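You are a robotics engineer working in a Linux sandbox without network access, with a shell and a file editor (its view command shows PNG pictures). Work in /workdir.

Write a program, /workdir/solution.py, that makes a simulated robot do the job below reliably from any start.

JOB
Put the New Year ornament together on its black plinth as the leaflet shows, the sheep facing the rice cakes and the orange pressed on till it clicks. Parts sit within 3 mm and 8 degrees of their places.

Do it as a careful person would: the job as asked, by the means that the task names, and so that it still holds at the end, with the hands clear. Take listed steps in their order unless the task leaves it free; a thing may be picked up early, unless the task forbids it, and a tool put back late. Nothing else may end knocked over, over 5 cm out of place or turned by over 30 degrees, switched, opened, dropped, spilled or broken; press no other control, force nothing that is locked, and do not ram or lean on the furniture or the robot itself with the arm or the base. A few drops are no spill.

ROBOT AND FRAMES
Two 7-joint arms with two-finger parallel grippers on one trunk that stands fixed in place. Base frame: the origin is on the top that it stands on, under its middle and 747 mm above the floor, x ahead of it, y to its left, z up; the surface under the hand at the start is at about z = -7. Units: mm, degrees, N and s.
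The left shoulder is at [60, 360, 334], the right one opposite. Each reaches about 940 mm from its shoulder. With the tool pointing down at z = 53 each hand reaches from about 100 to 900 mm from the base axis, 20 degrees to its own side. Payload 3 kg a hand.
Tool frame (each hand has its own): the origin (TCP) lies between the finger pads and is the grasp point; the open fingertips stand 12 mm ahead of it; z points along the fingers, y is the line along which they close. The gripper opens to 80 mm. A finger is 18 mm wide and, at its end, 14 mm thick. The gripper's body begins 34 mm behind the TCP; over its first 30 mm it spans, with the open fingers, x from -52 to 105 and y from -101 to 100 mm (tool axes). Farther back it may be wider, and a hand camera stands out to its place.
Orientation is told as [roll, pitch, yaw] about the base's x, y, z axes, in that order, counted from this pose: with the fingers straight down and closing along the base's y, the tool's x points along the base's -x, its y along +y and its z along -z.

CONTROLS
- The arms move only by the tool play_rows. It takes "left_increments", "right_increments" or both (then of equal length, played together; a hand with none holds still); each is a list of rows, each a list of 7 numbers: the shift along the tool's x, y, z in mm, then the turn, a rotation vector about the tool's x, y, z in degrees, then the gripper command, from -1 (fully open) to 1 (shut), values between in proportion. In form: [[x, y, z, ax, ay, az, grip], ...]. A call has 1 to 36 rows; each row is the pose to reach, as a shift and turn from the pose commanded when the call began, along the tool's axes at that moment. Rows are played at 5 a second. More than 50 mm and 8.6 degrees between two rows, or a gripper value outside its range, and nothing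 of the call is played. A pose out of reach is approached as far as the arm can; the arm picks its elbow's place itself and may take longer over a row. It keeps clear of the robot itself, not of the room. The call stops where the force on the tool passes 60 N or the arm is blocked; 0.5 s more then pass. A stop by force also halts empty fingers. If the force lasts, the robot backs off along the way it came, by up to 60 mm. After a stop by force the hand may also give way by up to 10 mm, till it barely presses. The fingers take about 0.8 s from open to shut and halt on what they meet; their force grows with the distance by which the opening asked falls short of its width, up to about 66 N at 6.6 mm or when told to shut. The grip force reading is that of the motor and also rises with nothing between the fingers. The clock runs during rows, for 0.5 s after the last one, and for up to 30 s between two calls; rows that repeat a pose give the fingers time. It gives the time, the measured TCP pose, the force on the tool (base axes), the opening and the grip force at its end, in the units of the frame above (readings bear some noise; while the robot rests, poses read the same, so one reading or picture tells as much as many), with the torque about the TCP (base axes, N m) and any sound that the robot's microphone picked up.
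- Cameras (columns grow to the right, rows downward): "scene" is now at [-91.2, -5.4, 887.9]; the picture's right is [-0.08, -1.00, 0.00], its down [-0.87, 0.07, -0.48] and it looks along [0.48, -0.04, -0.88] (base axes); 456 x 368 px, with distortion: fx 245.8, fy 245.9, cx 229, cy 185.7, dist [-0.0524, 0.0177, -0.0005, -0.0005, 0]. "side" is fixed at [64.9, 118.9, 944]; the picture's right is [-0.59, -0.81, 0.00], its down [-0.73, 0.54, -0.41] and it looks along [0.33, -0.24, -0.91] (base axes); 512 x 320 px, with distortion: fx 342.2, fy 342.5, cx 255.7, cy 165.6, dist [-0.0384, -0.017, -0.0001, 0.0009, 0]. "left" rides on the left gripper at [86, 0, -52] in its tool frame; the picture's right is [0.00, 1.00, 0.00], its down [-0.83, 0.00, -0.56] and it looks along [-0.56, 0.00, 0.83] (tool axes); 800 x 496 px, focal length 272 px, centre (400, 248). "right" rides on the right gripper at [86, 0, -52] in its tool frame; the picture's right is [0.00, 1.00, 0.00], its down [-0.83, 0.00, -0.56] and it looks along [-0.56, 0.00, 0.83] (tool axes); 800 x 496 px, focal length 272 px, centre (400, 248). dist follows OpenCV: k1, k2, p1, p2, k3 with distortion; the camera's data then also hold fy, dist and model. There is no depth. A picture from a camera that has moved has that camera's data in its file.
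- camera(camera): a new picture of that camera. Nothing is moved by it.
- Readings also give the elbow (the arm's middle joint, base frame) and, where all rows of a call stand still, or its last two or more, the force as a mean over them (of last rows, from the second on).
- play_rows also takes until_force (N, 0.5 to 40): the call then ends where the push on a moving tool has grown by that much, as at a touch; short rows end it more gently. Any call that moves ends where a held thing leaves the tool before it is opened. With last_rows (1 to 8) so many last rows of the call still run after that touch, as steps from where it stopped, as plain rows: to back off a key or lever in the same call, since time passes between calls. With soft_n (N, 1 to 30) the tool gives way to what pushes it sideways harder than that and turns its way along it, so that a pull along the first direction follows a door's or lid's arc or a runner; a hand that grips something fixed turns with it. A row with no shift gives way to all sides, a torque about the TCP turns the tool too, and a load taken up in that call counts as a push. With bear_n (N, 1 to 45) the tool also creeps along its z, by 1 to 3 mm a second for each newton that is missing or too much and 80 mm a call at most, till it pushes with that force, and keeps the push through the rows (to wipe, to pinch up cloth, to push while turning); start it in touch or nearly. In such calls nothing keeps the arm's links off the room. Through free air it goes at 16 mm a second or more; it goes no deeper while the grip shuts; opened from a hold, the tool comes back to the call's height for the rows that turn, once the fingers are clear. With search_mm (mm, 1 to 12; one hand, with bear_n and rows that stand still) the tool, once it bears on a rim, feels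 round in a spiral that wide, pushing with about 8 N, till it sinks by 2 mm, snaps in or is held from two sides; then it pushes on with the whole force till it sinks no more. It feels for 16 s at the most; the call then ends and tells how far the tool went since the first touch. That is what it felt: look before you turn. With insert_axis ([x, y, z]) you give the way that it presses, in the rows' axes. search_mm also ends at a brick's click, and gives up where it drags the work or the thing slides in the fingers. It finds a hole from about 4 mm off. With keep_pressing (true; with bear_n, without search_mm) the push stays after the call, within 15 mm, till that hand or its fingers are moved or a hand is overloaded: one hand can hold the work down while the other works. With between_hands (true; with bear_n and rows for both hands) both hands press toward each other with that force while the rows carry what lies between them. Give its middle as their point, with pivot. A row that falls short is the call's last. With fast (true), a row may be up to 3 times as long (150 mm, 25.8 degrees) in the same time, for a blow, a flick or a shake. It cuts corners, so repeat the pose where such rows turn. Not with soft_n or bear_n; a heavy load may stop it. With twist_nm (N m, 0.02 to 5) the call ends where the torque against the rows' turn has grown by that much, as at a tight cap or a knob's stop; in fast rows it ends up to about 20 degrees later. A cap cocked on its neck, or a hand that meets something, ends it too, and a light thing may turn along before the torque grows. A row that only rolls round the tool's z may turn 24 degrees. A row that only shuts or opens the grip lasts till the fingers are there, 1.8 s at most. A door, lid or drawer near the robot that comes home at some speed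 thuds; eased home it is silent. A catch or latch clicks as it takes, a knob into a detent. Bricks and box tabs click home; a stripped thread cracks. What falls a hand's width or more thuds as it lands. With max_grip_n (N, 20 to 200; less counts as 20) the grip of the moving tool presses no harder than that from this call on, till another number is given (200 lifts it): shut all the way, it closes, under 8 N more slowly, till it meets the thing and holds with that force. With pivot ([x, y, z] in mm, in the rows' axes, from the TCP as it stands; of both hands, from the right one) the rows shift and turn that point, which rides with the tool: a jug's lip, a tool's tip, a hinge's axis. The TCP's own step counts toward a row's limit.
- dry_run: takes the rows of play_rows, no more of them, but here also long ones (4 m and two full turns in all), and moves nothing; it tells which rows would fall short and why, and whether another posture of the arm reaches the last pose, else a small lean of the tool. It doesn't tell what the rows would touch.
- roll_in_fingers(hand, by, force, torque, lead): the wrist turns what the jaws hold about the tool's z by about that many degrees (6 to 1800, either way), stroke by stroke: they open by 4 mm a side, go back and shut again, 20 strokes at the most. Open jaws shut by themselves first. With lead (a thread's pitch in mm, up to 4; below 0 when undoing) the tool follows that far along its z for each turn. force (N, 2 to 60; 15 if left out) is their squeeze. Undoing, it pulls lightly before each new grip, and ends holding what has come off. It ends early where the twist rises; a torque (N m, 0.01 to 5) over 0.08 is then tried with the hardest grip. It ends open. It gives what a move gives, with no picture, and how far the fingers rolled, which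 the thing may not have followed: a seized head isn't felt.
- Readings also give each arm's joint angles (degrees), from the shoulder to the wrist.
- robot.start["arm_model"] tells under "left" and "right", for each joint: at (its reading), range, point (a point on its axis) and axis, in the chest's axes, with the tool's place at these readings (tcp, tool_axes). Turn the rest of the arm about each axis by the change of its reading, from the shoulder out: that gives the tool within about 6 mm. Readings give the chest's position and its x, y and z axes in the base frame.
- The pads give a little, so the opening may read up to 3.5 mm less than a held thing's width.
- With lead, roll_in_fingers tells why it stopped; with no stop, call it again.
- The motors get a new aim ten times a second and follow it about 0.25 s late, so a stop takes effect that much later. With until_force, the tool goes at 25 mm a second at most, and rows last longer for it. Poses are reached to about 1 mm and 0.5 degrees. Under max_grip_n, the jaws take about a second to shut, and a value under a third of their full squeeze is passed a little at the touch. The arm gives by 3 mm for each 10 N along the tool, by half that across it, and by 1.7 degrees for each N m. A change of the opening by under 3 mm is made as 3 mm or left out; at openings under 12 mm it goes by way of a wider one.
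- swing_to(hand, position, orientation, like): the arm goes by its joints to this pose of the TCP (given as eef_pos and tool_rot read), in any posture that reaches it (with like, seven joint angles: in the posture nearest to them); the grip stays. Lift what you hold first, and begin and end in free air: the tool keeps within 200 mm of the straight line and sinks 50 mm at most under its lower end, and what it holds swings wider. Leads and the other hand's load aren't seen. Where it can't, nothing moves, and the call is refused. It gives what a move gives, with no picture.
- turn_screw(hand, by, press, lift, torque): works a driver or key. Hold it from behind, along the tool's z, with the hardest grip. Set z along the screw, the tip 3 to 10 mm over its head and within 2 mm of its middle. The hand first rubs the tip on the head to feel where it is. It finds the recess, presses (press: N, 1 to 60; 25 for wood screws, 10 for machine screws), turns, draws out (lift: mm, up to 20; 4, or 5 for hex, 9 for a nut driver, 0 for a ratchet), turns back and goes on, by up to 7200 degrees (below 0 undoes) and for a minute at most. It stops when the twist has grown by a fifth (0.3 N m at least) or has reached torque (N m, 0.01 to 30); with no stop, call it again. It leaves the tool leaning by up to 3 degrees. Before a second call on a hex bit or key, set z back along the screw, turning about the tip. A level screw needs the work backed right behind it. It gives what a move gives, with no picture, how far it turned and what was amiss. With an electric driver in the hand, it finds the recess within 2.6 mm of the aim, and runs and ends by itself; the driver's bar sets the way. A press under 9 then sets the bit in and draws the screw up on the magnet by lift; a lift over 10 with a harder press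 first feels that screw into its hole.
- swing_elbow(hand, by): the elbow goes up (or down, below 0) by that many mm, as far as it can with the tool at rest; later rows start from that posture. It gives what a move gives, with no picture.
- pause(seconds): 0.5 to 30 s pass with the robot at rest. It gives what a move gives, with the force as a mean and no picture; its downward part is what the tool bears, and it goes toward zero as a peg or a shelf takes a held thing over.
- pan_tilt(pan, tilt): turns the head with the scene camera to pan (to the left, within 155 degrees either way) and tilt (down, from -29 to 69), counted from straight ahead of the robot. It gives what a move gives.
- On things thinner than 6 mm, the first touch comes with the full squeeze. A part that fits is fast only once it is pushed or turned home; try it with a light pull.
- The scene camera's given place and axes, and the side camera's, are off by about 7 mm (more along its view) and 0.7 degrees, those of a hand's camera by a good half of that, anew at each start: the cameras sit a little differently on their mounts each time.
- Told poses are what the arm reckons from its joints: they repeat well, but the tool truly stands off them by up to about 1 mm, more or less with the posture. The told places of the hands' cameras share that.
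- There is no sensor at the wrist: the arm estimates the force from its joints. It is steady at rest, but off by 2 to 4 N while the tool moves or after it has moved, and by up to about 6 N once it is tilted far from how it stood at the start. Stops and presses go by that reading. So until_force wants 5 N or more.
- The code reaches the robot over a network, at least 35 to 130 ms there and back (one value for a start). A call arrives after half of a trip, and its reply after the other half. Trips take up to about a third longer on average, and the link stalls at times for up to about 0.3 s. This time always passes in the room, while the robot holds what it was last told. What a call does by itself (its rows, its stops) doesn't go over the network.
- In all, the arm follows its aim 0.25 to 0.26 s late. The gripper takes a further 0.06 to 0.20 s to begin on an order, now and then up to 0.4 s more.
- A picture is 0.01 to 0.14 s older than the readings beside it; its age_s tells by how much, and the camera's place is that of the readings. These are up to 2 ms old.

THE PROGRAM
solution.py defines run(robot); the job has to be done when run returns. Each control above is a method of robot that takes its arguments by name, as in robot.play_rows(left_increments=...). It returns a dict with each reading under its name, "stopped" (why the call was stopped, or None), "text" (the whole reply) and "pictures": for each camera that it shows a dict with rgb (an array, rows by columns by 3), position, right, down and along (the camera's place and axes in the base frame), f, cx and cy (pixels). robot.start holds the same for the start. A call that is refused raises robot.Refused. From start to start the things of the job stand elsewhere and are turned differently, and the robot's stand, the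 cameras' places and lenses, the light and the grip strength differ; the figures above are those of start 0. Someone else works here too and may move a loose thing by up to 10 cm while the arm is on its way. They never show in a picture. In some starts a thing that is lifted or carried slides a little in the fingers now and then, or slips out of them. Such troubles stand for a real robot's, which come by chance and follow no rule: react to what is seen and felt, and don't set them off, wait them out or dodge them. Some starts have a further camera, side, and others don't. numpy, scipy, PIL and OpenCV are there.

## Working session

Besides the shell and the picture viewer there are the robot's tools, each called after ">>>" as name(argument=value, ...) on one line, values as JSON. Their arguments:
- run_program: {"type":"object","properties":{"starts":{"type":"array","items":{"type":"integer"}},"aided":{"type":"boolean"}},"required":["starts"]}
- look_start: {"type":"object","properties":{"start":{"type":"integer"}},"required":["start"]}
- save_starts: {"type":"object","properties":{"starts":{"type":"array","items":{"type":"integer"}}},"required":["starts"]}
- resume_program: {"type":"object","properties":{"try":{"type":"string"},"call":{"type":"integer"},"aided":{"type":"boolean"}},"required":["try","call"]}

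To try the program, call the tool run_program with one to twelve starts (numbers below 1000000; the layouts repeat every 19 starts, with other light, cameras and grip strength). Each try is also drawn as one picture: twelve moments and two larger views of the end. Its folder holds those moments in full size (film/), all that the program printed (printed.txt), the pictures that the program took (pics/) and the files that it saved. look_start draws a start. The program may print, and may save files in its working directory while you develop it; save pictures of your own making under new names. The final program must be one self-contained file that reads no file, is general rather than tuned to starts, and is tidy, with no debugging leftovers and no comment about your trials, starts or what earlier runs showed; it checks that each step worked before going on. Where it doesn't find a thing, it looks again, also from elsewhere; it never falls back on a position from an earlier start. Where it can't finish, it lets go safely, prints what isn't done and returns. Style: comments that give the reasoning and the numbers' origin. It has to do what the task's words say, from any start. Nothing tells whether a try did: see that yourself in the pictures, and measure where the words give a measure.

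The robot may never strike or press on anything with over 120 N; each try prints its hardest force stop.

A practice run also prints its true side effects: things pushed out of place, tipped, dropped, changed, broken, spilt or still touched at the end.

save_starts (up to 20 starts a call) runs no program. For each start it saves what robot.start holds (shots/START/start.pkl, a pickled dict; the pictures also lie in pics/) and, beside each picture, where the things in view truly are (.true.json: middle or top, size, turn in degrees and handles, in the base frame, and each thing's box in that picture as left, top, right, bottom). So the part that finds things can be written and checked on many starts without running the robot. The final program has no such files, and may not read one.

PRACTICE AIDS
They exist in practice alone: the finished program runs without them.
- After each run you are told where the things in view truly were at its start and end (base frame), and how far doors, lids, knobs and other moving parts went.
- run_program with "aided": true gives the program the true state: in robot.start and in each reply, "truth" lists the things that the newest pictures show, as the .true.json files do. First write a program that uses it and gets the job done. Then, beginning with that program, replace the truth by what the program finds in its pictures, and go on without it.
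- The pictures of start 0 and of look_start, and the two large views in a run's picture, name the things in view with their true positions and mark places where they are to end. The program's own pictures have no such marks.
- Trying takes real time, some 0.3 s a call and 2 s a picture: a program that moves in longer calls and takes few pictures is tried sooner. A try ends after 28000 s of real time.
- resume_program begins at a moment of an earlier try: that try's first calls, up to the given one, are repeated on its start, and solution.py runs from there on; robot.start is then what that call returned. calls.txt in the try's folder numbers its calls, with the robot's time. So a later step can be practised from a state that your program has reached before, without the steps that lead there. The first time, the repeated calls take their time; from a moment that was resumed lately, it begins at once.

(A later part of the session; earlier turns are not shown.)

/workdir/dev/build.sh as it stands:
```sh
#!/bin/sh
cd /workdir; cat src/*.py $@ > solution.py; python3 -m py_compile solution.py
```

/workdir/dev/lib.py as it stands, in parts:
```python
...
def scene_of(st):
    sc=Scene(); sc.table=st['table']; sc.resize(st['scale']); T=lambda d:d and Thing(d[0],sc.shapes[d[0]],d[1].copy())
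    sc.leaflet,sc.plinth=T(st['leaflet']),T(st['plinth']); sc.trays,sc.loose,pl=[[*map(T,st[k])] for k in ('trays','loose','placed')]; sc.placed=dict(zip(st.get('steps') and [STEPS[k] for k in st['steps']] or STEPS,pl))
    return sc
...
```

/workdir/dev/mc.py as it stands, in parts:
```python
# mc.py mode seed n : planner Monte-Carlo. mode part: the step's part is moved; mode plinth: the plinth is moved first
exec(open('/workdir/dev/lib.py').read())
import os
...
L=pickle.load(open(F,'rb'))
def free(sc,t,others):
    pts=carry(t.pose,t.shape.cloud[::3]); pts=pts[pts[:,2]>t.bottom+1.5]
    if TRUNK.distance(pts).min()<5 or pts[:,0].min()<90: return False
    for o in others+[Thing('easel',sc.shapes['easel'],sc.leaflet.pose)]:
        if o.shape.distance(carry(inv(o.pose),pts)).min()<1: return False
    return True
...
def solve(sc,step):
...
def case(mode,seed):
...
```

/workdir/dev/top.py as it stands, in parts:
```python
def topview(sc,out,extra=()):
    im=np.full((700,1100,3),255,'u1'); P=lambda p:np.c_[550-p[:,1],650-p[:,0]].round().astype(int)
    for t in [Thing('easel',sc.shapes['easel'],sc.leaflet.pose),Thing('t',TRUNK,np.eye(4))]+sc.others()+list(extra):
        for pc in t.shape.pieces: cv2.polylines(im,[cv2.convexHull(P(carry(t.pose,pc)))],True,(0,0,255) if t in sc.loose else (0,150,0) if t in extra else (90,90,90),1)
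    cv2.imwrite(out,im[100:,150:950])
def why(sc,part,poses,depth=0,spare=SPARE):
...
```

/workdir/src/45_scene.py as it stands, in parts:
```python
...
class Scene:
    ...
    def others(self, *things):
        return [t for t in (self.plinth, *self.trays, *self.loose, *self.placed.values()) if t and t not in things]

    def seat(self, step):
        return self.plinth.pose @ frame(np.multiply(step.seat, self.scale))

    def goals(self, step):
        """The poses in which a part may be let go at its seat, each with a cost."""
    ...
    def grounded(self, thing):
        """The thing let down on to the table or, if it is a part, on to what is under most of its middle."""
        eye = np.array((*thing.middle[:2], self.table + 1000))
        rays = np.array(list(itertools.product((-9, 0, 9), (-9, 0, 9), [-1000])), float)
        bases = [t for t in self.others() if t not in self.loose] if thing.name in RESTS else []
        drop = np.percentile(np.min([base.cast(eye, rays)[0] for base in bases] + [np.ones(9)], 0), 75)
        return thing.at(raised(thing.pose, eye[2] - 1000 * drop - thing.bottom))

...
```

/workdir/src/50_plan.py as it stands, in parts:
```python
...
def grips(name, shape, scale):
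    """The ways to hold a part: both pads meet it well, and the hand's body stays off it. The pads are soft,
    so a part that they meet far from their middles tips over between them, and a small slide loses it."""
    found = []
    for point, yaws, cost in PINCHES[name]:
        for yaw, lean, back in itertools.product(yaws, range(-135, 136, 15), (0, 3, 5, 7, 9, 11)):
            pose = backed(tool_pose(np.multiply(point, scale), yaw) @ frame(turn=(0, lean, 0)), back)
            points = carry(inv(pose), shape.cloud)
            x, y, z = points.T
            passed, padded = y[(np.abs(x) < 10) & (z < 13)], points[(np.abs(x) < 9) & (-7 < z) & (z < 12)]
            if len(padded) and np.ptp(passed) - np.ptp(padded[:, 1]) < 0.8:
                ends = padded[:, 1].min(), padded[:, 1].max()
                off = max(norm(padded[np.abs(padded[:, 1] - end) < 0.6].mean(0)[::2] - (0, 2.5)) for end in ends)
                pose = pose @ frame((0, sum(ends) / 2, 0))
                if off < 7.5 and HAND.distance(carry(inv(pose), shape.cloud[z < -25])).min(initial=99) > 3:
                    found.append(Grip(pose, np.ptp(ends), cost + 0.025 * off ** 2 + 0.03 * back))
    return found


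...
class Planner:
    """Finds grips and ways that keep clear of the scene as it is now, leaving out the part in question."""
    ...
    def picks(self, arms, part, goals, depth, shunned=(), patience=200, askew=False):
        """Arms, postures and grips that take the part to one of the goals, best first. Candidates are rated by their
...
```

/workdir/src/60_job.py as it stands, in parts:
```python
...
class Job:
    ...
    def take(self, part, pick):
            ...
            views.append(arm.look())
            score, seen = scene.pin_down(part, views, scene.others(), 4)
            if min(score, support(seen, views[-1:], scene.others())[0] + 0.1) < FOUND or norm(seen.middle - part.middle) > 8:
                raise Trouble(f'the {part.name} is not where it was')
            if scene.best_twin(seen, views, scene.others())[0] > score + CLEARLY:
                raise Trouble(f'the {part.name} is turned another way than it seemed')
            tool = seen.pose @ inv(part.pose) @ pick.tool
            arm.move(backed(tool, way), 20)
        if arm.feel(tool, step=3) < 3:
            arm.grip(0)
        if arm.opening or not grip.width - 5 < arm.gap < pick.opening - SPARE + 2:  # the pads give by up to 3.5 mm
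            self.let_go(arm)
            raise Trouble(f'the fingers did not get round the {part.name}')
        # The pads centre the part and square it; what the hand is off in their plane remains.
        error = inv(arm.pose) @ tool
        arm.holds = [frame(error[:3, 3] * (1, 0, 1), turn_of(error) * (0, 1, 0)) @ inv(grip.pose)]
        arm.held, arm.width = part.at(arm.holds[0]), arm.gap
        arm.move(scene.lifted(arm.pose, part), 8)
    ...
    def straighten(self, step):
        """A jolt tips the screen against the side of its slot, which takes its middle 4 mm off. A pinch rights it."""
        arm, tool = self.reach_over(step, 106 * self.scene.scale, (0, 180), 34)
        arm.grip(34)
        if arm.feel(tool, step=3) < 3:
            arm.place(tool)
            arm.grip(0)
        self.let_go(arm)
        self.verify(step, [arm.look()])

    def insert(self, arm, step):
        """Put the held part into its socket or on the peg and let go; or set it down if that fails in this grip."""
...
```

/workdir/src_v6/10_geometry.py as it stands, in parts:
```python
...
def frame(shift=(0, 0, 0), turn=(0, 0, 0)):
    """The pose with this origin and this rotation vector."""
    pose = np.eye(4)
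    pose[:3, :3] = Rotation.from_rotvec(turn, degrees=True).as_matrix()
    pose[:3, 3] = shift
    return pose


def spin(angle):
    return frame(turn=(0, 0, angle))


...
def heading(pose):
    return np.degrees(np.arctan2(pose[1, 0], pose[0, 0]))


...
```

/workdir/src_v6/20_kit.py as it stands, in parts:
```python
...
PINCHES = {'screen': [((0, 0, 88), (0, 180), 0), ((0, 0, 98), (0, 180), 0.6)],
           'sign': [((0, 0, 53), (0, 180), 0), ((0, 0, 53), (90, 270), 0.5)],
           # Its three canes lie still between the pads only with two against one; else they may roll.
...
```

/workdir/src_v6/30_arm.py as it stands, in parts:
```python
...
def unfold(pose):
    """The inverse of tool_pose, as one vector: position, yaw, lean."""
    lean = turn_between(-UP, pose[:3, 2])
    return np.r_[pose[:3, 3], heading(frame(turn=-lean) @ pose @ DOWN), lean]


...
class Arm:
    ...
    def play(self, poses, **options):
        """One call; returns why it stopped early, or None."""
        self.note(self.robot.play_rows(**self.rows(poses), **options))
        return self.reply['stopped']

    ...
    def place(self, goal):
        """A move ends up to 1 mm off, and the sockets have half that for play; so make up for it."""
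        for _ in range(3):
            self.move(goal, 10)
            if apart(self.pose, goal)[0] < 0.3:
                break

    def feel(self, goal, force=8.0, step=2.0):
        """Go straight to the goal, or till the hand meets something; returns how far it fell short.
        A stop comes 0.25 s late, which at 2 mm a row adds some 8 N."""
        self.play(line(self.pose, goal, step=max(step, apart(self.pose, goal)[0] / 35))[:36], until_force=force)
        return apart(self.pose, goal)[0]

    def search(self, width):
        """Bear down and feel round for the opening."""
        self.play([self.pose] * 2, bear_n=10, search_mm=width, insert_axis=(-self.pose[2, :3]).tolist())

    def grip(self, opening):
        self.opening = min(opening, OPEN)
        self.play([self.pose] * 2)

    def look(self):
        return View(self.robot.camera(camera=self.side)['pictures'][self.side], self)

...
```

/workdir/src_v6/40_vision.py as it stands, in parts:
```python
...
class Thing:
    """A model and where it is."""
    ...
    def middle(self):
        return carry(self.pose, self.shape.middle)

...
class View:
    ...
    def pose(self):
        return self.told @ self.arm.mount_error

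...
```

>>> resume_program(try="023_start67", call=105)

```text
start 67: the program ran to its end; ended at 184 s after 0 calls; force stops 0; side effects: none; picture: runs/028_start67/film.png
truly, at the start (base frame, mm): ornament plinth middle [225.0, -92.0, 43.0], turned -77.0 degrees; large rice cake middle [249.0, 115.0, 9.0], turned -66.0 degrees; small rice cake middle [299.0, -319.0, 7.0], turned -53.0 degrees; gold screen middle [430.0, -302.0, 55.0], turned -53.0 degrees; bamboo decoration middle [178.0, 89.0, 32.0], turned -77.0 degrees; bamboo decoration middle [441.0, -403.0, 32.0], turned -78.0 degrees; greeting sign middle [336.0, 154.0, 29.0], turned -66.0 degrees; clay sheep middle [369.0, -347.0, 17.0], turned 68.0 degrees; wooden orange middle [187.0, 197.0, 9.0], turned -166.0 degrees; ornament leaflet middle [542.0, -27.0, 124.0], turned -78.0 degrees; gold screen board middle [366.0, -325.0, 3.0], turned -53.0 degrees; rice cake board middle [274.0, 170.0, 3.0], turned -66.0 degrees; yuzu soap middle [536.0, 494.0, 11.0], turned -78.0 degrees
truly, at the end (base frame, mm): ornament plinth middle [225.0, -92.0, 43.0], turned -77.0 degrees; large rice cake middle [249.0, 115.0, 9.0], turned -66.0 degrees; small rice cake middle [298.0, -320.0, 7.0], turned -53.0 degrees; gold screen middle [278.0, -80.0, 69.0], turned -77.0 degrees; bamboo decoration middle [178.0, 89.0, 32.0], turned -77.0 degrees; bamboo decoration middle [441.0, -403.0, 32.0], turned -78.0 degrees; greeting sign middle [336.0, 154.0, 29.0], turned -66.0 degrees; clay sheep middle [369.0, -348.0, 17.0], turned 68.0 degrees; wooden orange middle [187.0, 197.0, 9.0], turned -166.0 degrees; ornament leaflet middle [542.0, -27.0, 124.0], turned -78.0 degrees; rice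 cake board middle [274.0, 170.0, 3.0], turned -66.0 degrees; gold screen board middle [365.0, -325.0, 3.0], turned -53.0 degrees
['left_force: [-2.4, -0.3, -0.5]', 'left_grip_force: 0.0', 'right_force: [-0.3, 0.1, -1.3]', 'right_grip_force: 0.0']
```

>>> resume_program(try="023_start67", call=139)

```text
start 67: the program ran to its end; ended at 224 s after 0 calls; force stops 0; side effects: none; picture: runs/029_start67/film.png
truly, at the start (base frame, mm): ornament plinth middle [225.0, -92.0, 43.0], turned -77.0 degrees; large rice cake middle [249.0, 115.0, 9.0], turned -66.0 degrees; small rice cake middle [299.0, -319.0, 7.0], turned -53.0 degrees; gold screen middle [430.0, -302.0, 55.0], turned -53.0 degrees; bamboo decoration middle [178.0, 89.0, 32.0], turned -77.0 degrees; bamboo decoration middle [441.0, -403.0, 32.0], turned -78.0 degrees; greeting sign middle [336.0, 154.0, 29.0], turned -66.0 degrees; clay sheep middle [369.0, -347.0, 17.0], turned 68.0 degrees; wooden orange middle [187.0, 197.0, 9.0], turned -166.0 degrees; ornament leaflet middle [542.0, -27.0, 124.0], turned -78.0 degrees; gold screen board middle [366.0, -325.0, 3.0], turned -53.0 degrees; rice cake board middle [274.0, 170.0, 3.0], turned -66.0 degrees; yuzu soap middle [536.0, 494.0, 11.0], turned -78.0 degrees
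truly, at the end (base frame, mm): ornament plinth middle [225.0, -92.0, 43.0], turned -77.0 degrees; large rice cake middle [249.0, 115.0, 9.0], turned -66.0 degrees; small rice cake middle [298.0, -320.0, 7.0], turned -53.0 degrees; gold screen middle [278.0, -80.0, 69.0], turned -77.0 degrees; bamboo decoration middle [178.0, 89.0, 32.0], turned -77.0 degrees; bamboo decoration middle [232.0, -6.0, 52.0], turned -79.0 degrees; greeting sign middle [336.0, 154.0, 29.0], turned -66.0 degrees; clay sheep middle [369.0, -348.0, 17.0], turned 68.0 degrees; wooden orange middle [187.0, 197.0, 9.0], turned -166.0 degrees; ornament leaflet middle [542.0, -27.0, 124.0], turned -78.0 degrees; rice cake board middle [274.0, 170.0, 3.0], turned -66.0 degrees
['left_force: [-2.6, 0.4, -1.8]', 'left_grip_force: 0.0', 'right_force: [-0.3, 1.8, -1.3]', 'right_grip_force: 0.0']
```

>>> resume_program(try="023_start67", call=145)

```text
start 67: the program ran to its end; ended at 240 s after 0 calls; force stops 0; side effects: none; picture: runs/030_start67/film.png
truly, at the start (base frame, mm): ornament plinth middle [225.0, -92.0, 43.0], turned -77.0 degrees; large rice cake middle [249.0, 115.0, 9.0], turned -66.0 degrees; small rice cake middle [299.0, -319.0, 7.0], turned -53.0 degrees; gold screen middle [430.0, -302.0, 55.0], turned -53.0 degrees; bamboo decoration middle [178.0, 89.0, 32.0], turned -77.0 degrees; bamboo decoration middle [441.0, -403.0, 32.0], turned -78.0 degrees; greeting sign middle [336.0, 154.0, 29.0], turned -66.0 degrees; clay sheep middle [369.0, -347.0, 17.0], turned 68.0 degrees; wooden orange middle [187.0, 197.0, 9.0], turned -166.0 degrees; ornament leaflet middle [542.0, -27.0, 124.0], turned -78.0 degrees; gold screen board middle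 [366.0, -325.0, 3.0], turned -53.0 degrees; rice cake board middle [274.0, 170.0, 3.0], turned -66.0 degrees; yuzu soap middle [536.0, 494.0, 11.0], turned -78.0 degrees
truly, at the end (base frame, mm): ornament plinth middle [225.0, -92.0, 43.0], turned -77.0 degrees; large rice cake middle [249.0, 115.0, 9.0], turned -66.0 degrees; small rice cake middle [298.0, -320.0, 7.0], turned -53.0 degrees; gold screen middle [278.0, -80.0, 69.0], turned -77.0 degrees; bamboo decoration middle [178.0, 89.0, 32.0], turned -77.0 degrees; bamboo decoration middle [232.0, -6.0, 52.0], turned -79.0 degrees; clay sheep middle [369.0, -348.0, 17.0], turned 68.0 degrees; wooden orange middle [187.0, 197.0, 9.0], turned -166.0 degrees
['left_force: [0.2, -0.4, -0.4]', 'left_grip_force: 0.0', 'right_force: [-0.2, 1.2, -1.3]', 'right_grip_force: 0.0']
```

>>> resume_program(try="023_start67", call=169)

```text
start 67: the program ran to its end; ended at 268 s after 0 calls; force stops 0; side effects: newyear pine0 is still touched; picture: runs/031_start67/film.png
truly, at the start (base frame, mm): ornament plinth middle [225.0, -92.0, 43.0], turned -77.0 degrees; large rice cake middle [249.0, 115.0, 9.0], turned -66.0 degrees; small rice cake middle [299.0, -319.0, 7.0], turned -53.0 degrees; gold screen middle [430.0, -302.0, 55.0], turned -53.0 degrees; bamboo decoration middle [178.0, 89.0, 32.0], turned -77.0 degrees; bamboo decoration middle [441.0, -403.0, 32.0], turned -78.0 degrees; greeting sign middle [336.0, 154.0, 29.0], turned -66.0 degrees; clay sheep middle [369.0, -347.0, 17.0], turned 68.0 degrees; wooden orange middle [187.0, 197.0, 9.0], turned -166.0 degrees; ornament leaflet middle [542.0, -27.0, 124.0], turned -78.0 degrees; gold screen board middle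 [366.0, -325.0, 3.0], turned -53.0 degrees; rice cake board middle [274.0, 170.0, 3.0], turned -66.0 degrees; yuzu soap middle [536.0, 494.0, 11.0], turned -78.0 degrees
truly, at the end (base frame, mm): ornament plinth middle [225.0, -92.0, 43.0], turned -77.0 degrees; large rice cake middle [249.0, 115.0, 9.0], turned -66.0 degrees; small rice cake middle [298.0, -320.0, 7.0], turned -53.0 degrees; gold screen middle [278.0, -80.0, 69.0], turned -77.0 degrees; bamboo decoration middle [267.0, -166.0, 60.0], turned -78.0 degrees; bamboo decoration middle [232.0, -6.0, 52.0], turned -79.0 degrees; greeting sign middle [336.0, 154.0, 29.0], turned -66.0 degrees; clay sheep middle [369.0, -348.0, 17.0], turned 68.0 degrees; wooden orange middle [187.0, 197.0, 9.0], turned -166.0 degrees; gold screen board middle [365.0, -325.0, 3.0], turned -53.0 degrees; ornament leaflet middle [542.0, -27.0, 124.0], turned -78.0 degrees; rice cake board middle [274.0, 170.0, 3.0], turned -66.0 degrees
['left_force: [0.8, -0.8, 0.9]', 'left_grip_force: 23.1', 'right_force: [0.4, 1.3, -1.3]', 'right_grip_force: 0.0', "stopped in row 4 (left hand): the force on the tool changed by as much as was asked; the commanded pose now lies on the row's line, as far along as the tool got"]
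```

```bash
cd /workdir; cat > solution.py <<'EOF'
import cv2
def run(robot):
    print([l for l in robot.start['text'].split('\n') if not l.startswith(('right','chest','head'))])
    cv2.imwrite('l.png',robot.camera(camera='left')['pictures']['left']['rgb'][::-1,::-1,::-1])
EOF
```

```text
(no output)
```

>>> resume_program(try="023_start67", call=170)

```text
start 67: the program ran to its end; ended at 269 s after 1 calls; force stops 0; side effects: none; picture: runs/032_start67/film.png
truly, at the start (base frame, mm): ornament plinth middle [225.0, -92.0, 43.0], turned -77.0 degrees; large rice cake middle [249.0, 115.0, 9.0], turned -66.0 degrees; small rice cake middle [299.0, -319.0, 7.0], turned -53.0 degrees; gold screen middle [430.0, -302.0, 55.0], turned -53.0 degrees; bamboo decoration middle [178.0, 89.0, 32.0], turned -77.0 degrees; bamboo decoration middle [441.0, -403.0, 32.0], turned -78.0 degrees; greeting sign middle [336.0, 154.0, 29.0], turned -66.0 degrees; clay sheep middle [369.0, -347.0, 17.0], turned 68.0 degrees; wooden orange middle [187.0, 197.0, 9.0], turned -166.0 degrees; ornament leaflet middle [542.0, -27.0, 124.0], turned -78.0 degrees; gold screen board middle [366.0, -325.0, 3.0], turned -53.0 degrees; rice cake board middle [274.0, 170.0, 3.0], turned -66.0 degrees; yuzu soap middle [536.0, 494.0, 11.0], turned -78.0 degrees
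truly, at the end (base frame, mm): ornament plinth middle [225.0, -92.0, 43.0], turned -77.0 degrees; large rice cake middle [249.0, 115.0, 9.0], turned -66.0 degrees; small rice cake middle [298.0, -320.0, 7.0], turned -53.0 degrees; gold screen middle [278.0, -80.0, 69.0], turned -77.0 degrees; bamboo decoration middle [292.0, -249.0, 10.0], turned -88.0 degrees; bamboo decoration middle [232.0, -6.0, 52.0], turned -79.0 degrees; greeting sign middle [336.0, 154.0, 29.0], turned -66.0 degrees; clay sheep middle [369.0, -348.0, 17.0], turned 68.0 degrees; wooden orange middle [187.0, 197.0, 9.0], turned -166.0 degrees; gold screen board middle [365.0, -325.0, 3.0], turned -53.0 degrees; ornament leaflet middle [542.0, -27.0, 124.0], turned -78.0 degrees; rice cake board middle [274.0, 170.0, 3.0], turned -66.0 degrees
['time_s: 269.0', 'left_eef_pos: [270.3, -166.8, 76.2]', 'left_tool_rot: [-4.0, 14.8, -78.2]', 'left_force: [0.6, -0.9, 0.3]', 'left_mean force: [0.5, -0.89, 0.59]', 'left_wrist_torque: [0.06, 0.01, 0.04]', 'left_finger_gap: 29.4', 'left_grip_force: 0.1', 'left_joint angles: [64.2, 32.6, 3.9, 110.5, -1.0, 52.2, -9.1]', 'left_elbow: [159.1, 142.1, 556.0]', "left joints allow a turn about the tool's z of: [230.0, -150.0]"]
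```

View /workdir/runs/031_start67/film.png

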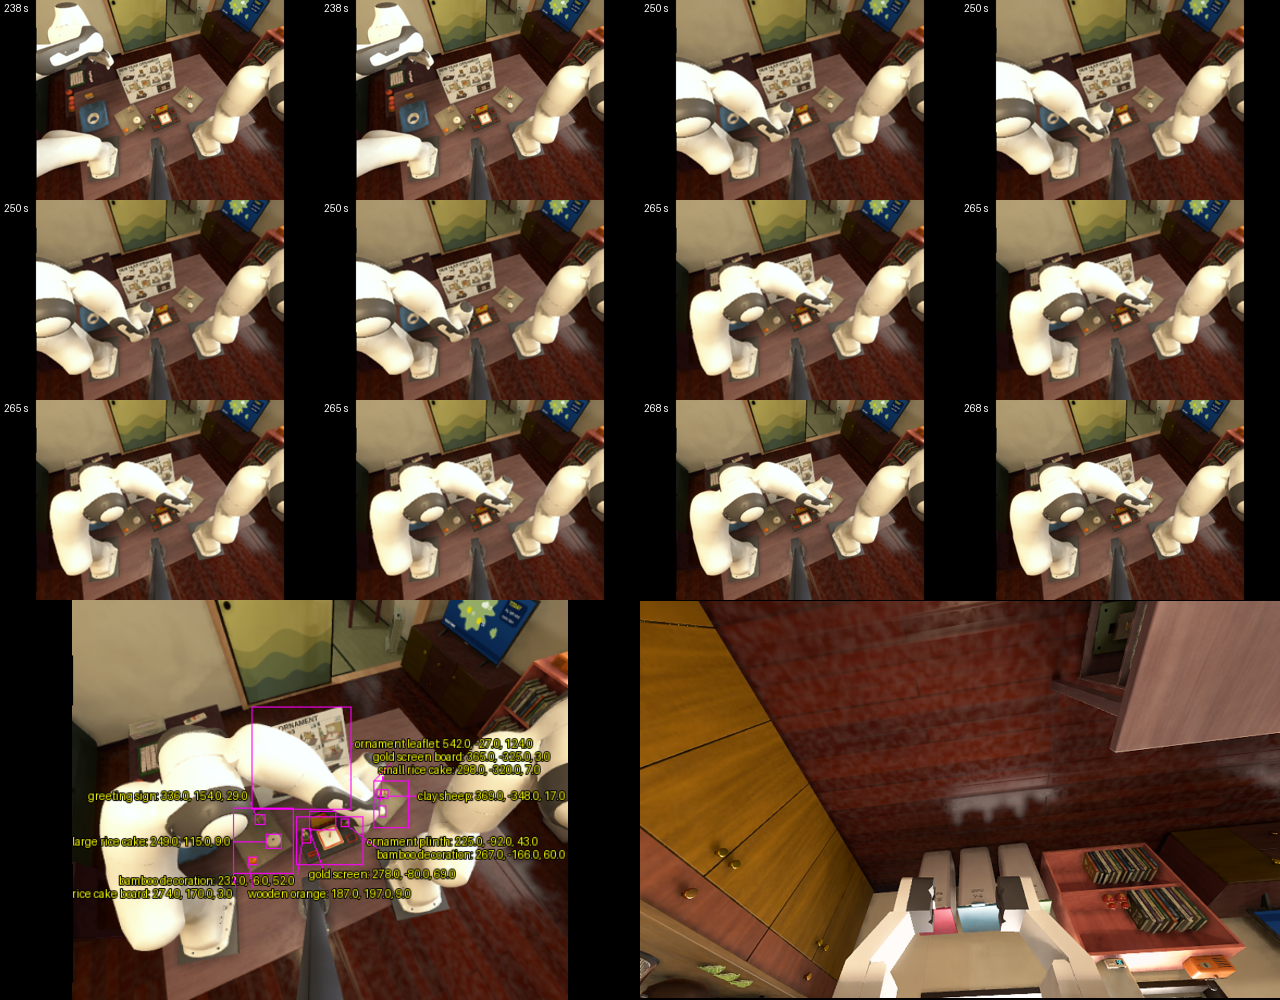

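```bash
cd /workdir; dev/build.sh dev/trace.py; cat runs/*/trace.txt | grep " play " | awk -F'|' '{print $3}' | sed -E "s/[0-9.]+//g" | cut -c1-70 | sort | uniq -c | sort -rn | head -20; grep -l "limit\|passed" runs/*/trace.txt | head -0; grep -n " play " runs/*/trace.txt | grep -E "\| (the force on the tool (pass|went|rose|exce)|force|block|the arm)" | cut -c1-260 | head
```

```text
   2631   
    651  the force on the tool changed by as much as w 
    137   ['stops so far: , the hardest at  N']
     56  the force on the tool changed by as much as w ['heard: snap']
     24   ['right hand out of reach, approached as far as the arm can: row  (r
     14  None ["right joints allow a turn about the tool's z of: [, -]"]
     11   ['the right tool went since the first touch: [, -, -]']
      9  None ["left joints allow a turn about the tool's z of: [, -]"]
      9   ['left hand out of reach, approached as far as the arm can: row  (ro
      7  it sank and bears again, or is held from two  ['the right tool went s
      7   ['heard: snap']
      6  the held thing left the tool; the commanded p 
      6  the force on the tool changed by as much as w ['stops so far: , the h
      6  it sank and bears again, or is held from two  ['the left tool went si
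      6   ['the right tool went since the first touch: [, , -]']
      5  stopped in row  (right hand): the force on the tool changed by as muc
      3  stopped in row  (left hand): the force on the tool changed by as much
      3   ['the left tool went since the first touch: [, -, -]']
      2  the force on the tool passed its limit at   
      2   ['the right tool went since the first touch: [-, , -]']
runs/012_start4/trace.txt:112: 148   83      play r 2 [ 0.  0.  0.  0.  0. -0.  1.] {} | pos [297.7, 302.5, 50.7] F [0.5, -0.4, 1.3] gap 17.5 51.1 | the force on the tool passed its limit at 60  ['stops so far: 1, the hardest at 60 N']
runs/016_start16/trace.txt:111: 129   70          play l 3 [-5.1 -1.8 25.8  0.6  0.5  0.7  1. ] {} | pos [297.1, -161.1, 128.8] F [1.5, 1.2, 4.1] gap 4.2 59.7 | the force on the tool passed its limit at 72  
runs/016_start16/trace.txt:136: 146   71          play l 3 [-6.2 -0.9 24.7  0.   0.1  0.2  1. ] {} | pos [296.4, -160.9, 128.9] F [0.4, 2.2, 5.6] gap 4.2 60.7 | the force on the tool passed its limit at 71  
```

```bash
cd /workdir; awk '$1>84 {printf "%s%s:%.1f ", $1, substr($4,1,1), $2-t} {t=$2}' runs/023_start68/calls.txt | grep -oE "[0-9]+c:[0-9.]+ ([0-9]+p:[0-9.]+ ){4,6}" | cut -c1-90; sed -n 104,114p runs/012_start4/trace.txt | cut -c1-220; cat /tmp/mc_new.txt | grep -E "NONE|Error"; tail -1 /tmp/mc_new.txt
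```

```text
90c:0.1 91p:1.0 92p:2.4 93p:1.4 94p:1.4 
104c:0.1 105p:1.5 106p:0.8 107p:0.8 108p:2.5 109p:1.2 110p:1.6 
122c:0.2 123p:1.6 124p:2.4 125p:1.0 126p:1.4 
136c:0.1 137p:1.7 138p:0.8 139p:0.9 140p:2.2 141p:1.2 142p:1.6 
154c:0.1 155p:1.6 156p:2.4 157p:1.5 158p:1.4 
167c:0.1 168p:1.7 169p:0.8 170p:0.9 171p:1.8 172p:1.2 173p:1.6 
204c:0.1 205p:1.0 206p:2.4 207p:1.7 208p:1.4 
218c:0.1 219p:1.5 220p:0.8 221p:0.8 222p:6.6 223p:1.2 224p:1.6 
241c:0.1 242p:0.9 243p:2.4 244p:1.4 245p:1.4 
255c:0.1 256p:1.4 257p:0.9 258p:0.8 259p:3.8 260p:1.6 261p:1.6 
279c:0.1 280p:0.9 281p:2.4 282p:1.2 283p:1.4 
293c:0.1 294p:1.6 295p:0.8 296p:0.8 297p:2.3 298p:1.2 299p:1.6 
313c:0.1 314p:0.9 315p:2.4 316p:1.4 317p:1.4 
327c:0.1 328p:1.1 329p:0.8 330p:0.8 331p:2.2 332p:1.7 333p:1.6 
345c:0.1 346p:1.2 347p:2.4 348p:1.2 349p:1.4 
358c:0.1 359p:2.9 360p:0.8 361p:0.8 362p:1.8 363p:1.6 364p:1.7 
 136   44        = sits bamboo view31 -> True 
 136   44  > do bamboo
 136   51    = fetch bamboo[297.5 304.3  -2.4   0.2  -0.  169. ] ((0, [234.9  -0.7  16.2 -15.6   0.    0.    0. ])) -> False 
 141   83    > take bamboo[297.5 304.3  -2.4   0.2  -0.  169. ] Pick(right [ 70. -30.   0. 137.   0.  73.  81.] grip[  0.    1.4  52.2 180.    0.   -0.    0. ] w18.4)
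 143   83      = recheck (view32) -> () 
 145   83      settle bamboo (view33) 0.49 [-0.82  0.3  -0.    0.02  0.05 -1.49]
 147   83      play r 11 [-0.  -0.4 30.8  0.1  0.3 -0.   0.2] {'until_force': 8.0} | pos [297.5, 302.4, 49.6] F [0.8, 1.9, 1.8] gap 32.4 0.0 |  
 147   83      = feel [298.  302.4  49.9 -12.5   0.    0.1  -0. ] -> 0.54 
 148   83      play r 2 [ 0.  0.  0.  0.  0. -0.  1.] {} | pos [297.7, 302.5, 50.7] F [0.5, -0.4, 1.3] gap 17.5 51.1 | the force on the tool passed its limit at 60  ['stops so far: 1, the hardest at 60 N']
 149   83      play r 4 [  0.2  -0.1 -30.   -0.    0.    0.    1. ] {} | pos [297.3, 302.7, 80.5] F [1.9, 1.7, -1.0] gap 17.5 51.2 |  ['stops so far: 1, the hardest at 60 N']
 150   83        fit fitted bamboo 1 0.38 [-0.1 -0.1 -0.   0.2 -0.4 -0. ]
35 L0 plinth [265. 172.] -47 bamboo [ 381. -266.] [bam]; sign [504. 398.] [sig][sig][sig][sig]NONE 169
44 L0 plinth [255. 177.] -96 sign [429. 413.] [sig][sig][sig][sig]NONE 39
49 L0 plinth [212.  29.] 2 bamboo [398. -42.] [bam][bam][bam][bam]NONE 86
49 L0 plinth [212.  29.] 2 bamboo [398. -42.] [bam][bam][bam][bam]NONE 86
```

```bash
cd /workdir; cat > /tmp/x.py <<'EOF'


def run(robot):
    arm = Arm(robot, 'left'); home = arm.pose; arm.opening = 31; rng = np.random.default_rng(0)
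    for mode in 'shut', 'two', 'max20':
        out = []
        for k in range(24):
            arm.opening = 31
            arm.place(home @ frame((0, 0.6 * (-1) ** k, 0), (rng.normal(0, 0.4), 0, 0)))
            stops = []
            if mode == 'two':
                arm.grip(18.5); stops.append(arm.reply['stopped'])
            if mode == 'max20':
                arm.opening = 0; stops.append(arm.play([arm.pose] * 2, max_grip_n=20)); stops.append(arm.play([arm.pose] * 2, max_grip_n=200))
            else:
                arm.grip(0); stops.append(arm.reply['stopped'])
            out.append(''.join(re.search(r'at (\d+)', s).group(1) if s else '.' for s in stops))
            gap = arm.gap; arm.grip(31)
        print(mode, gap, ' '.join(out))
EOF
dev/build.sh /tmp/x.py
```

```text
(no output)
```

>>> resume_program(try="023_start67", call=154)

```text
start 67: the program ran to its end; ended at 644 s after 399 calls; force stops 4, the hardest at 60 N; side effects: none; picture: runs/033_start67/film.png
truly, at the start (base frame, mm): ornament plinth middle [225.0, -92.0, 43.0], turned -77.0 degrees; large rice cake middle [249.0, 115.0, 9.0], turned -66.0 degrees; small rice cake middle [299.0, -319.0, 7.0], turned -53.0 degrees; gold screen middle [430.0, -302.0, 55.0], turned -53.0 degrees; bamboo decoration middle [178.0, 89.0, 32.0], turned -77.0 degrees; bamboo decoration middle [441.0, -403.0, 32.0], turned -78.0 degrees; greeting sign middle [336.0, 154.0, 29.0], turned -66.0 degrees; clay sheep middle [369.0, -347.0, 17.0], turned 68.0 degrees; wooden orange middle [187.0, 197.0, 9.0], turned -166.0 degrees; ornament leaflet middle [542.0, -27.0, 124.0], turned -78.0 degrees; gold screen board middle [366.0, -325.0, 3.0], turned -53.0 degrees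; rice cake board middle [274.0, 170.0, 3.0], turned -66.0 degrees; yuzu soap middle [536.0, 494.0, 11.0], turned -78.0 degrees
truly, at the end (base frame, mm): ornament plinth middle [225.0, -92.0, 43.0], turned -77.0 degrees; large rice cake middle [249.0, 115.0, 9.0], turned -66.0 degrees; small rice cake middle [298.0, -320.0, 7.0], turned -53.0 degrees; gold screen middle [278.0, -80.0, 69.0], turned -77.0 degrees; bamboo decoration middle [177.0, 99.0, 32.0], turned -93.0 degrees; bamboo decoration middle [232.0, -6.0, 52.0], turned -79.0 degrees; greeting sign middle [336.0, 154.0, 29.0], turned -66.0 degrees; clay sheep middle [369.0, -348.0, 17.0], turned 68.0 degrees; wooden orange middle [187.0, 197.0, 9.0], turned -166.0 degrees; rice cake board middle [274.0, 170.0, 3.0], turned -66.0 degrees; ornament leaflet middle [542.0, -27.0, 124.0], turned -78.0 degrees; blue t-shirt middle [342.0, 447.0, 3.0], its own corners (two of the hem, then the upper outer ends) [[454.0, 495.0, 3.0], [469.0, 430.0, 0.0], [386.0, 382.0, 1.0], [358.0, 524.0, 3.0]], the middle of its top edge [463.0, 474.0, -1.0], 27% lying open
shut 19.1 . . . . . . . . 60 . . . 60 60 . . . . . . . 60 . .
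two 19.1 .. .. .. .. .. .. .. .. .. .. .. .. .. .. .. .. .. .. .. .. .. .. .. ..
max20 19.1 .. .. .. .. .. .. .. .. .. .. .. .. .. .. .. .. .. .. .. .. .. .. .. ..
```

```bash
cd /workdir; export OMP_NUM_THREADS=1 OPENBLAS_NUM_THREADS=1; python3 - <<'EOF'
import sys; sys.path.insert(0,'/workdir/dev'); from ed import *
sub(ARM,"""    def look(self):""",'''    def pinch(self):
        """Shut the jaws, softly till they meet the part; at full speed they would knock it against what it stands on."""
        self.opening = 0
        for force in 20, 200:  # the least that can be asked, and no limit
            self.play([self.pose] * 2, max_grip_n=force)

    def look(self):''')
sub(JOB,"""        if arm.feel(tool, step=3) < 3:
            arm.grip(0)""","""        if arm.feel(tool, step=3) < 3:
            arm.pinch()""")
sub(JOB,"""            arm.place(tool)
            arm.grip(0)""","""            arm.place(tool)
            arm.pinch()""")
EOF
dev/build.sh dev/trace.py
cat > /tmp/a.py <<'EOF'
import sys; A=sys.argv[1:]; sys.argv=sys.argv[:1]
exec(open('/workdir/dev/mc.py').read()); exec(open('/workdir/dev/top.py').read())
S,sc,steps=case(A[0],int(A[1])); k=int(A[2])
for step in STEPS[:k]:
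    c=[t for t in sc.loose if t.name==step.name]; sc.loose.remove(c[int(A[3]) if len(c)>1 and len(A)>3 else 0]); sc.placed[step]=Thing(step.name,sc.shapes[step.name],sc.seat(step))
step=STEPS[k]; part=[t for t in sc.loose if t.name==step.name][0]
topview(sc,'/workdir/v/a.png'); print(part.middle, part.pose[2,2])
print('at part'); why(sc,part,[part.pose]); print('at seat'); why(sc,part,[g for _,g in sc.goals(step)],step.depth,RELEASE)
EOF
cp /tmp/a.py dev/whymc.py; for a in "35 6" "44 6" "49 2 1"; do python3 dev/whymc.py new $a | paste -sd' ' | tr -d "'" | cut -c1-2200; done
```

```text
[503.68 398.3   34.31] 1.0 at part (left, -104, -45, OK) (left, -104, -30, OK) (left, -104, -15, OK) (left, -104, 0, OK) (left, -104, 15, OK) (left, -104, 30, OK) (left, -104, 45, OK) (left, -14, -45, limit[4 6]) (left, -14, -30, limit[6] other) (left, -14, -15, OK other) (left, -14, 0, OK) (left, -14, 15, OK) (left, -14, 30, OK) (left, 76, -45, limit[7]) (left, 76, -30, limit[7]) (left, 76, -15, OK limit[7]) (left, 76, 0, OK) (left, 76, 15, OK) (left, 76, 30, OK) (left, 76, 45, OK) (left, 76, 60, OK) (left, 166, -30, OK) (left, 166, -15, OK) (left, 166, 0, OK limit[7]) (left, 166, 15, flip limit[7]) (left, 166, 30, flip limit[6 7]) (left, 166, 45, limit[4 6 7]) (left, 166, 60, flip limit[4 6 7]) (right, -104, -45, flip) (right, -104, -30, flip) (right, -104, -15, flip) (right, -104, 0, flip) (right, -104, 15, flip limit[7] other) (right, -104, 30, OK limit[7]) (right, -104, 45, OK flip limit[7]) (right, -14, -45, flip) (right, -14, -30, flip) (right, -14, -15, flip) (right, -14, 0, flip) (right, -14, 15, flip) (right, -14, 30, flip) (right, 76, -45, OK) (right, 76, -30, OK) (right, 76, -15, flip other) (right, 76, 0, flip) (right, 76, 15, flip) (right, 76, 30, flip) (right, 76, 45, flip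) (right, 76, 60, flip) (right, 166, -30, flip) (right, 166, -15, flip) (right, 166, 0, flip) (right, 166, 15, flip) (right, 166, 30, flip) (right, 166, 45, flip) (right, 166, 60, flip) at seat (left, -137, 15, limit[4]) (left, -137, 30, limit[4]) (left, -137, 45, limit[4]) (left, -47, 0, limit[4]) (left, 43, -45, flip) (left, 43, -30, limit[4 7]) (left, 43, -15, limit[4 7]) (left, 133, 0, limit[4]) (left, 133, 15, flip) (right, -137, 15, OK clear-44 clear-8) (right, -137, 30, OK clear-46) (right, -137, 45, clear-76 clear2 clear4) (right, -47, 0, limit[7]) (right, 43, -45, limit[7]) (right, 43, -30, OK clear-46 limit[7]) (right, 43, -15, OK clear-44 clear-8) (right, 133, 0, OK) (right, 133, 15, OK clear-4 clear-42)
[429.01 413.2   32.2 ] 0.9999999999999999 at part (left, -94, -45, OK) (left, -94, -30, OK) (left, -94, -15, OK) (left, -94, 0, OK) (left, -94, 15, OK other) (left, -94, 30, OK) (left, -94, 45, OK) (left, -94, 60, OK) (left, -4, -45, limit[4 6]) (left, -4, -30, flip limit[4 6]) (left, -4, -15, flip limit[4]) (left, -4, 0, OK) (left, -4, 15, OK) (left, -4, 30, OK) (left, -4, 45, OK) (left, 86, -45, limit[7]) (left, 86, -30, limit[7]) (left, 86, -15, limit[7]) (left, 86, 0, OK) (left, 86, 15, OK) (left, 86, 30, OK) (left, 86, 45, OK) (left, 86, 60, OK) (left, 176, -45, OK) (left, 176, -30, OK) (left, 176, -15, OK) (left, 176, 0, OK limit[7]) (left, 176, 15, flip limit[4]) (left, 176, 30, flip limit[4 6 7] limit[4 6]) (left, 176, 45, limit[4 6 7] limit[4 6]) (left, 176, 60, limit[4 6 7]) (right, -94, -45, flip) (right, -94, -30, flip) (right, -94, -15, flip) (right, -94, 0, flip limit[7]) (right, -94, 15, OK limit[2 4 7] limit[7]) (right, -94, 30, OK limit[7]) (right, -94, 45, flip limit[7]) (right, -94, 60, flip limit[7]) (right, -4, -45, clear-17 flip) (right,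 -4, -30, flip) (right, -4, -15, flip) (right, -4, 0, flip) (right, -4, 15, flip) (right, -4, 30, flip) (right, -4, 45, flip) (right, 86, -45, clear-11 clear-28 clear-9) (right, 86, -30, OK) (right, 86, -15, OK limit[2 4] other) (right, 86, 0, flip) (right, 86, 15, flip limit[4]) (right, 86, 30, flip) (right, 86, 45, flip) (right, 86, 60, flip) (right, 176, -45, flip) (right, 176, -30, flip) (right, 176, -15, flip) (right, 176, 0, flip) (right, 176, 15, flip) (right, 176, 30, flip) (right, 176, 45, flip) (right, 176, 60, clear-49 clear-57 flip) at seat (left, -96, 0, limit[4]) (left, -6, 0, limit[4]) (left, 84, 0, limit[4 7] limit[4]) (left, 174, 0, limit[4]) (left, 174, 15, flip) (right, -96, 0, OK clear-34 limit[7]) (right, -6, 0, OK clear-3 clear-34) (right, 84, 0, OK clear-34 clear-4) (right, 174, 0, OK clear-3 clear-34) (right, 174, 15, OK clear-10 clear-41)
[398.3  -41.52   9.02] 2.220446049250313e-16 at part (left, -77, -29, limit[6]) (left, -75, -14, OK clear-5 other) (left, -73, 0, OK) (left, -71, 14, OK) (left, 103, 29, limit[6 7] limit[6]) (left, 105, 14, OK clear-5 other) (left, 107, 0, OK) (left, 109, -14, OK) (right, -77, -29, OK flip) (right, -75, -14, flip limit[7]) (right, -73, 0, flip limit[7]) (right, -71, 14, limit[1] other) (right, 103, 29, OK) (right, 105, 14, OK) (right, 107, 0, OK other) (right, 109, -14, limit[1] other) at seat (left, -178, -45, OK) (left, -178, -30, OK) (left, -178, -15, OK) (left, -163, -45, OK) (left, -148, -60, clear-17) (left, -148, -45, OK) (left, -148, -30, OK) (left, -148, -15, OK) (left, -133, -45, OK) (left, -118, -60, OK other) (left, -118, -45, OK) (left, -88, 15, OK) (left, -58, 0, OK) (left, -58, 15, OK) (left, -58, 30, OK) (left, -58, 45, OK) (left, -58, 60, OK) (left, -43, 30, OK) (left, -43, 45, OK) (left, -43, 60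, OK) (left, -28, 15, OK) (left, -28, 30, OK) (left, -28, 45, OK) (left, -13, 45, OK) (left, 2, 15, OK) (left, 2, 30, OK) (left, 2, 45, OK) (left, 17, 45, OK) (left, 32, 15, OK) (left, 32, 30, OK) (left, 32, 45, OK) (left, 32, 60, clear-17) (left, 47, 45, OK) (left, 47, 60, OK) (left, 62, 45, OK) (left, 62, 60, OK other) (left, 92, -15, OK limit[7]) (left, 122, -60, OK) (left, 122, -45, OK) (left, 122, -30, OK) (left, 122, -15, OK) (left, 137, -45, OK) (left, 137, -30, OK) (left, 152, -45, OK) (left, 152, -30, OK) (left, 152, -15, OK) (left, 167, -45, OK) (right, -178, -45, OK) (right, -178, -30, OK) (right, -178, -15, OK) (right, -163, -45, OK) (right, -148, -60, clear-16) (right, -148, -45, OK) (right, -148, -30, OK) (right, -148, -15, OK) (right, -133, -45, OK) (right, -118, -60, OK) (right, -118, -45, OK) (right, -88, 15, flip limit[7]) (right, -58, 0, OK limit[7]) (right, -58, 15, OK) (right, -58, 30, OK) (right, -58, 45, OK) (right, -58, 60, OK other) (right, -43, 30, OK) (right, -43, 45, OK) (right, -43, 60, OK) (right, -28, 15, OK) (right, -28, 30, OK) (right, -28, 45, OK) (right, -13, 45, OK) (right, 2, 15, OK) (right, 2, 30, OK) (right, 2, 45, OK) (right, 17, 45, OK) (right, 32, 15, OK) (right, 32, 30, OK) (right, 32, 45, OK) (right, 32, 60, cl
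```

```bash
cd /workdir; grep -E "slipped|slid" runs/0[12]*/printed.txt | sed 's/runs\///; s/\/printed.txt//' | cut -c1-110; for f in $(grep -l "slipped" runs/01[6-9]*/trace.txt runs/02*/trace.txt); do echo $f; grep -B2 -m1 "slipped" $f | sed -E 's/ +/ /g' | cut -c1-200; done
```

```text
011_start4:large cake: the large cake slipped out of the fingers
013_start7:screen: the screen slipped out of the fingers
016_start22:bamboo: the bamboo slipped out of the fingers
016_start22:bamboo: the bamboo slipped out of the fingers
021_start40:sheep: the sheep slipped out of the fingers
023_start71:sign: the sign slid in the fingers as it was lifted
024_start71:the small cake slipped out of the fingers
runs/016_start22/trace.txt
 163 122 play l 4 [ 0.7 -0.5 -142.5 0. 0. -0. 1. ] {} | pos [298.2, -309.3, 221.7] F [-0.4, -2.4, -0.5] gap 0.0 27.5 | the held thing left the tool; the commanded p 
 164 122 play l 2 [ 0. -0. -0. 0. 0. 0. 0.3] {} | pos [298.2, -309.5, 221.7] F [-0.4, -2.3, -0.4] gap 28.1 0.0 | 
 164 122 ! bring the bamboo slipped out of the fingers
runs/021_start40/trace.txt
 393 137 play l 4 [ 0.1 -0.1 -30. -0. 0. 0. 1. ] {} | pos [294.5, -248.9, 53.2] F [-0.7, 0.2, -1.3] gap 0.0 46.5 | the held thing left the tool; the commanded p 
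 394 137 play l 2 [ 0. 0. 0. -0. 0. 0. 0.2] {} | pos [294.8, -248.9, 53.0] F [-0.8, -0.3, -0.9] gap 31.0 0.1 | 
 394 137 ! take the sheep slipped out of the fingers
runs/024_start71/trace.txt
 239 83 play l 16 [-0.4 -0.2 30. 0.1 -0. 0.3 1. ] {'until_force': 8.0} | pos [269.0, -6.5, 95.1] F [-1.5, 5.2, 9.1] gap 7.3 62.0 | the held thing left the tool; the commanded p 
 240 83 play l 2 [ 0. -0. 0. 0. -0. 0. -0.2] {} | pos [269.1, -6.6, 95.2] F [0.8, 0.6, 0.3] gap 49.2 0.1 | 
 240 83 ! feel the small cake slipped out of the fingers
```

```bash
cd /workdir; export OMP_NUM_THREADS=1 OPENBLAS_NUM_THREADS=1; pkill -f dev/mc.py; grep -c . /tmp/mc_new.txt; grep NONE /tmp/mc_new.txt; python3 - <<'EOF'
import sys; sys.path.insert(0,'/workdir/dev'); from ed import *
sub(KIT,"""           'sign': [((0, 0, 53), (0, 180), 0), ((0, 0, 53), (90, 270), 0.5)],""","""           'sign': [((0, 0, 53), (0, 180), 0), ((0, 0, 53), (90, 270), 0.5), ((0, 0, 33), (90, 270), 1.5)],""")
sub(PLA,"""    so a part that they meet far from their middles tips over between them, and a small slide loses it.\"\"\"
    found = []
    for point, yaws, cost in PINCHES[name]:
        for yaw, lean, back in itertools.product(yaws, range(-135, 136, 15), (0, 3, 5, 7, 9, 11)):""","""    so a part that they meet far from their middles tips over between them, and a small slide loses it.\"\"\"
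    found, backs, most_off = [], (0, 3, 5, 7, 9, 11), 7.5
    if name == 'sign':  # if it lies flat, only the pads' corners get at it; it is light enough for that
        backs, most_off = backs + (13, 15.5, 19), 11
    for point, yaws, cost in PINCHES[name]:
        for yaw, lean, back in itertools.product(yaws, range(-135, 136, 15), backs):""")
sub(PLA,"if off < 7.5 and","if off < most_off and")
EOF
cat > /tmp/a.py <<'EOF'
import sys; sys.argv=sys.argv[:1]
exec(open('/workdir/dev/mc.py').read())
for seed in range(16):
    rng=np.random.default_rng(seed); S=rng.choice(sorted(L)); sc=scene_of(L[S]); t0=time.time()
    for step in STEPS[:6]:
        sc.loose.remove([t for t in sc.loose if t.name==step.name][0]); sc.placed[step]=Thing(step.name,sc.shapes[step.name],sc.seat(step))
    s=[t for t in sc.loose if t.name=='sign'][0]; sc.loose.remove(s)
    while True:
        p=sc.new('sign',(90,0,0)); p=sc.grounded(p.at(frame((*s.pose[:2,3]+rng.normal(0,30,2),0))@spin(rng.uniform(0,360))@p.pose))
        if free(sc,p,sc.others()) and p.bottom<sc.table+8: break
    sc.loose.append(p); pk=next(Planner(sc,p).picks(arms,p,sc.goals(STEPS[6]),12),None)
    print(seed,S,p.middle.round(),round(heading(p.pose)),pk and (pk.arm.side,unfold(pk.grip.pose).round(),round(pk.grip.cost,1)),pk or solve(sc,STEPS[6]) if not pk else '',round(time.time()-t0),flush=True)
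EOF
timeout 500 python3 /tmp/a.py
```

```text
45
35 L0 plinth [265. 172.] -47 bamboo [ 381. -266.] [bam]; sign [504. 398.] [sig][sig][sig][sig]NONE 169
44 L0 plinth [255. 177.] -96 sign [429. 413.] [sig][sig][sig][sig]NONE 39
49 L0 plinth [212.  29.] 2 bamboo [398. -42.] [bam][bam][bam][bam]NONE 86
0 16 [369. 312.   2.] -142 None [sig][sig][sig][sig]NONE 16
1 11 [342. 158.   1.] -139 None [sig][sig][sig] 10
2 16 [357. 311.   2.] -132 None [sig][sig][sig][sig]NONE 16
3 16 [312. 316.   1.] -150 None [sig][sig][sig][sig]NONE 15
4 14 [281. 228.   5.] -71 None [sig][sig][sig][sig]NONE 15
5 14 [334. 231.   6.] 0 None [sig][sig][sig][sig]NONE 15
6 9 [313. 183.   6.] -117 None [sig][sig][sig][sig]NONE 15
7 18 [319. 117.  10.] -161 None [sig] 3
8 14 [300. 260.   6.] 158 None [sig][sig][sig][sig]NONE 15
9 9 [319. 184.   6.] 2 None [sig][sig][sig][sig]NONE 16
10 15 [397. 255.   8.] 54 None [sig][sig][sig][sig]NONE 18
11 2 [378. 151.   2.] -136 None [sig][sig][sig] 10
12 13 [290.  89.   2.] -81 None NONE 1
13 17 [262. 131.   5.] 94 None [sig] 3
14 2 [360. 142.   2.] -86 None [sig] 3
15 17 [327. 171.   6.] -168 None [sig] 3
```

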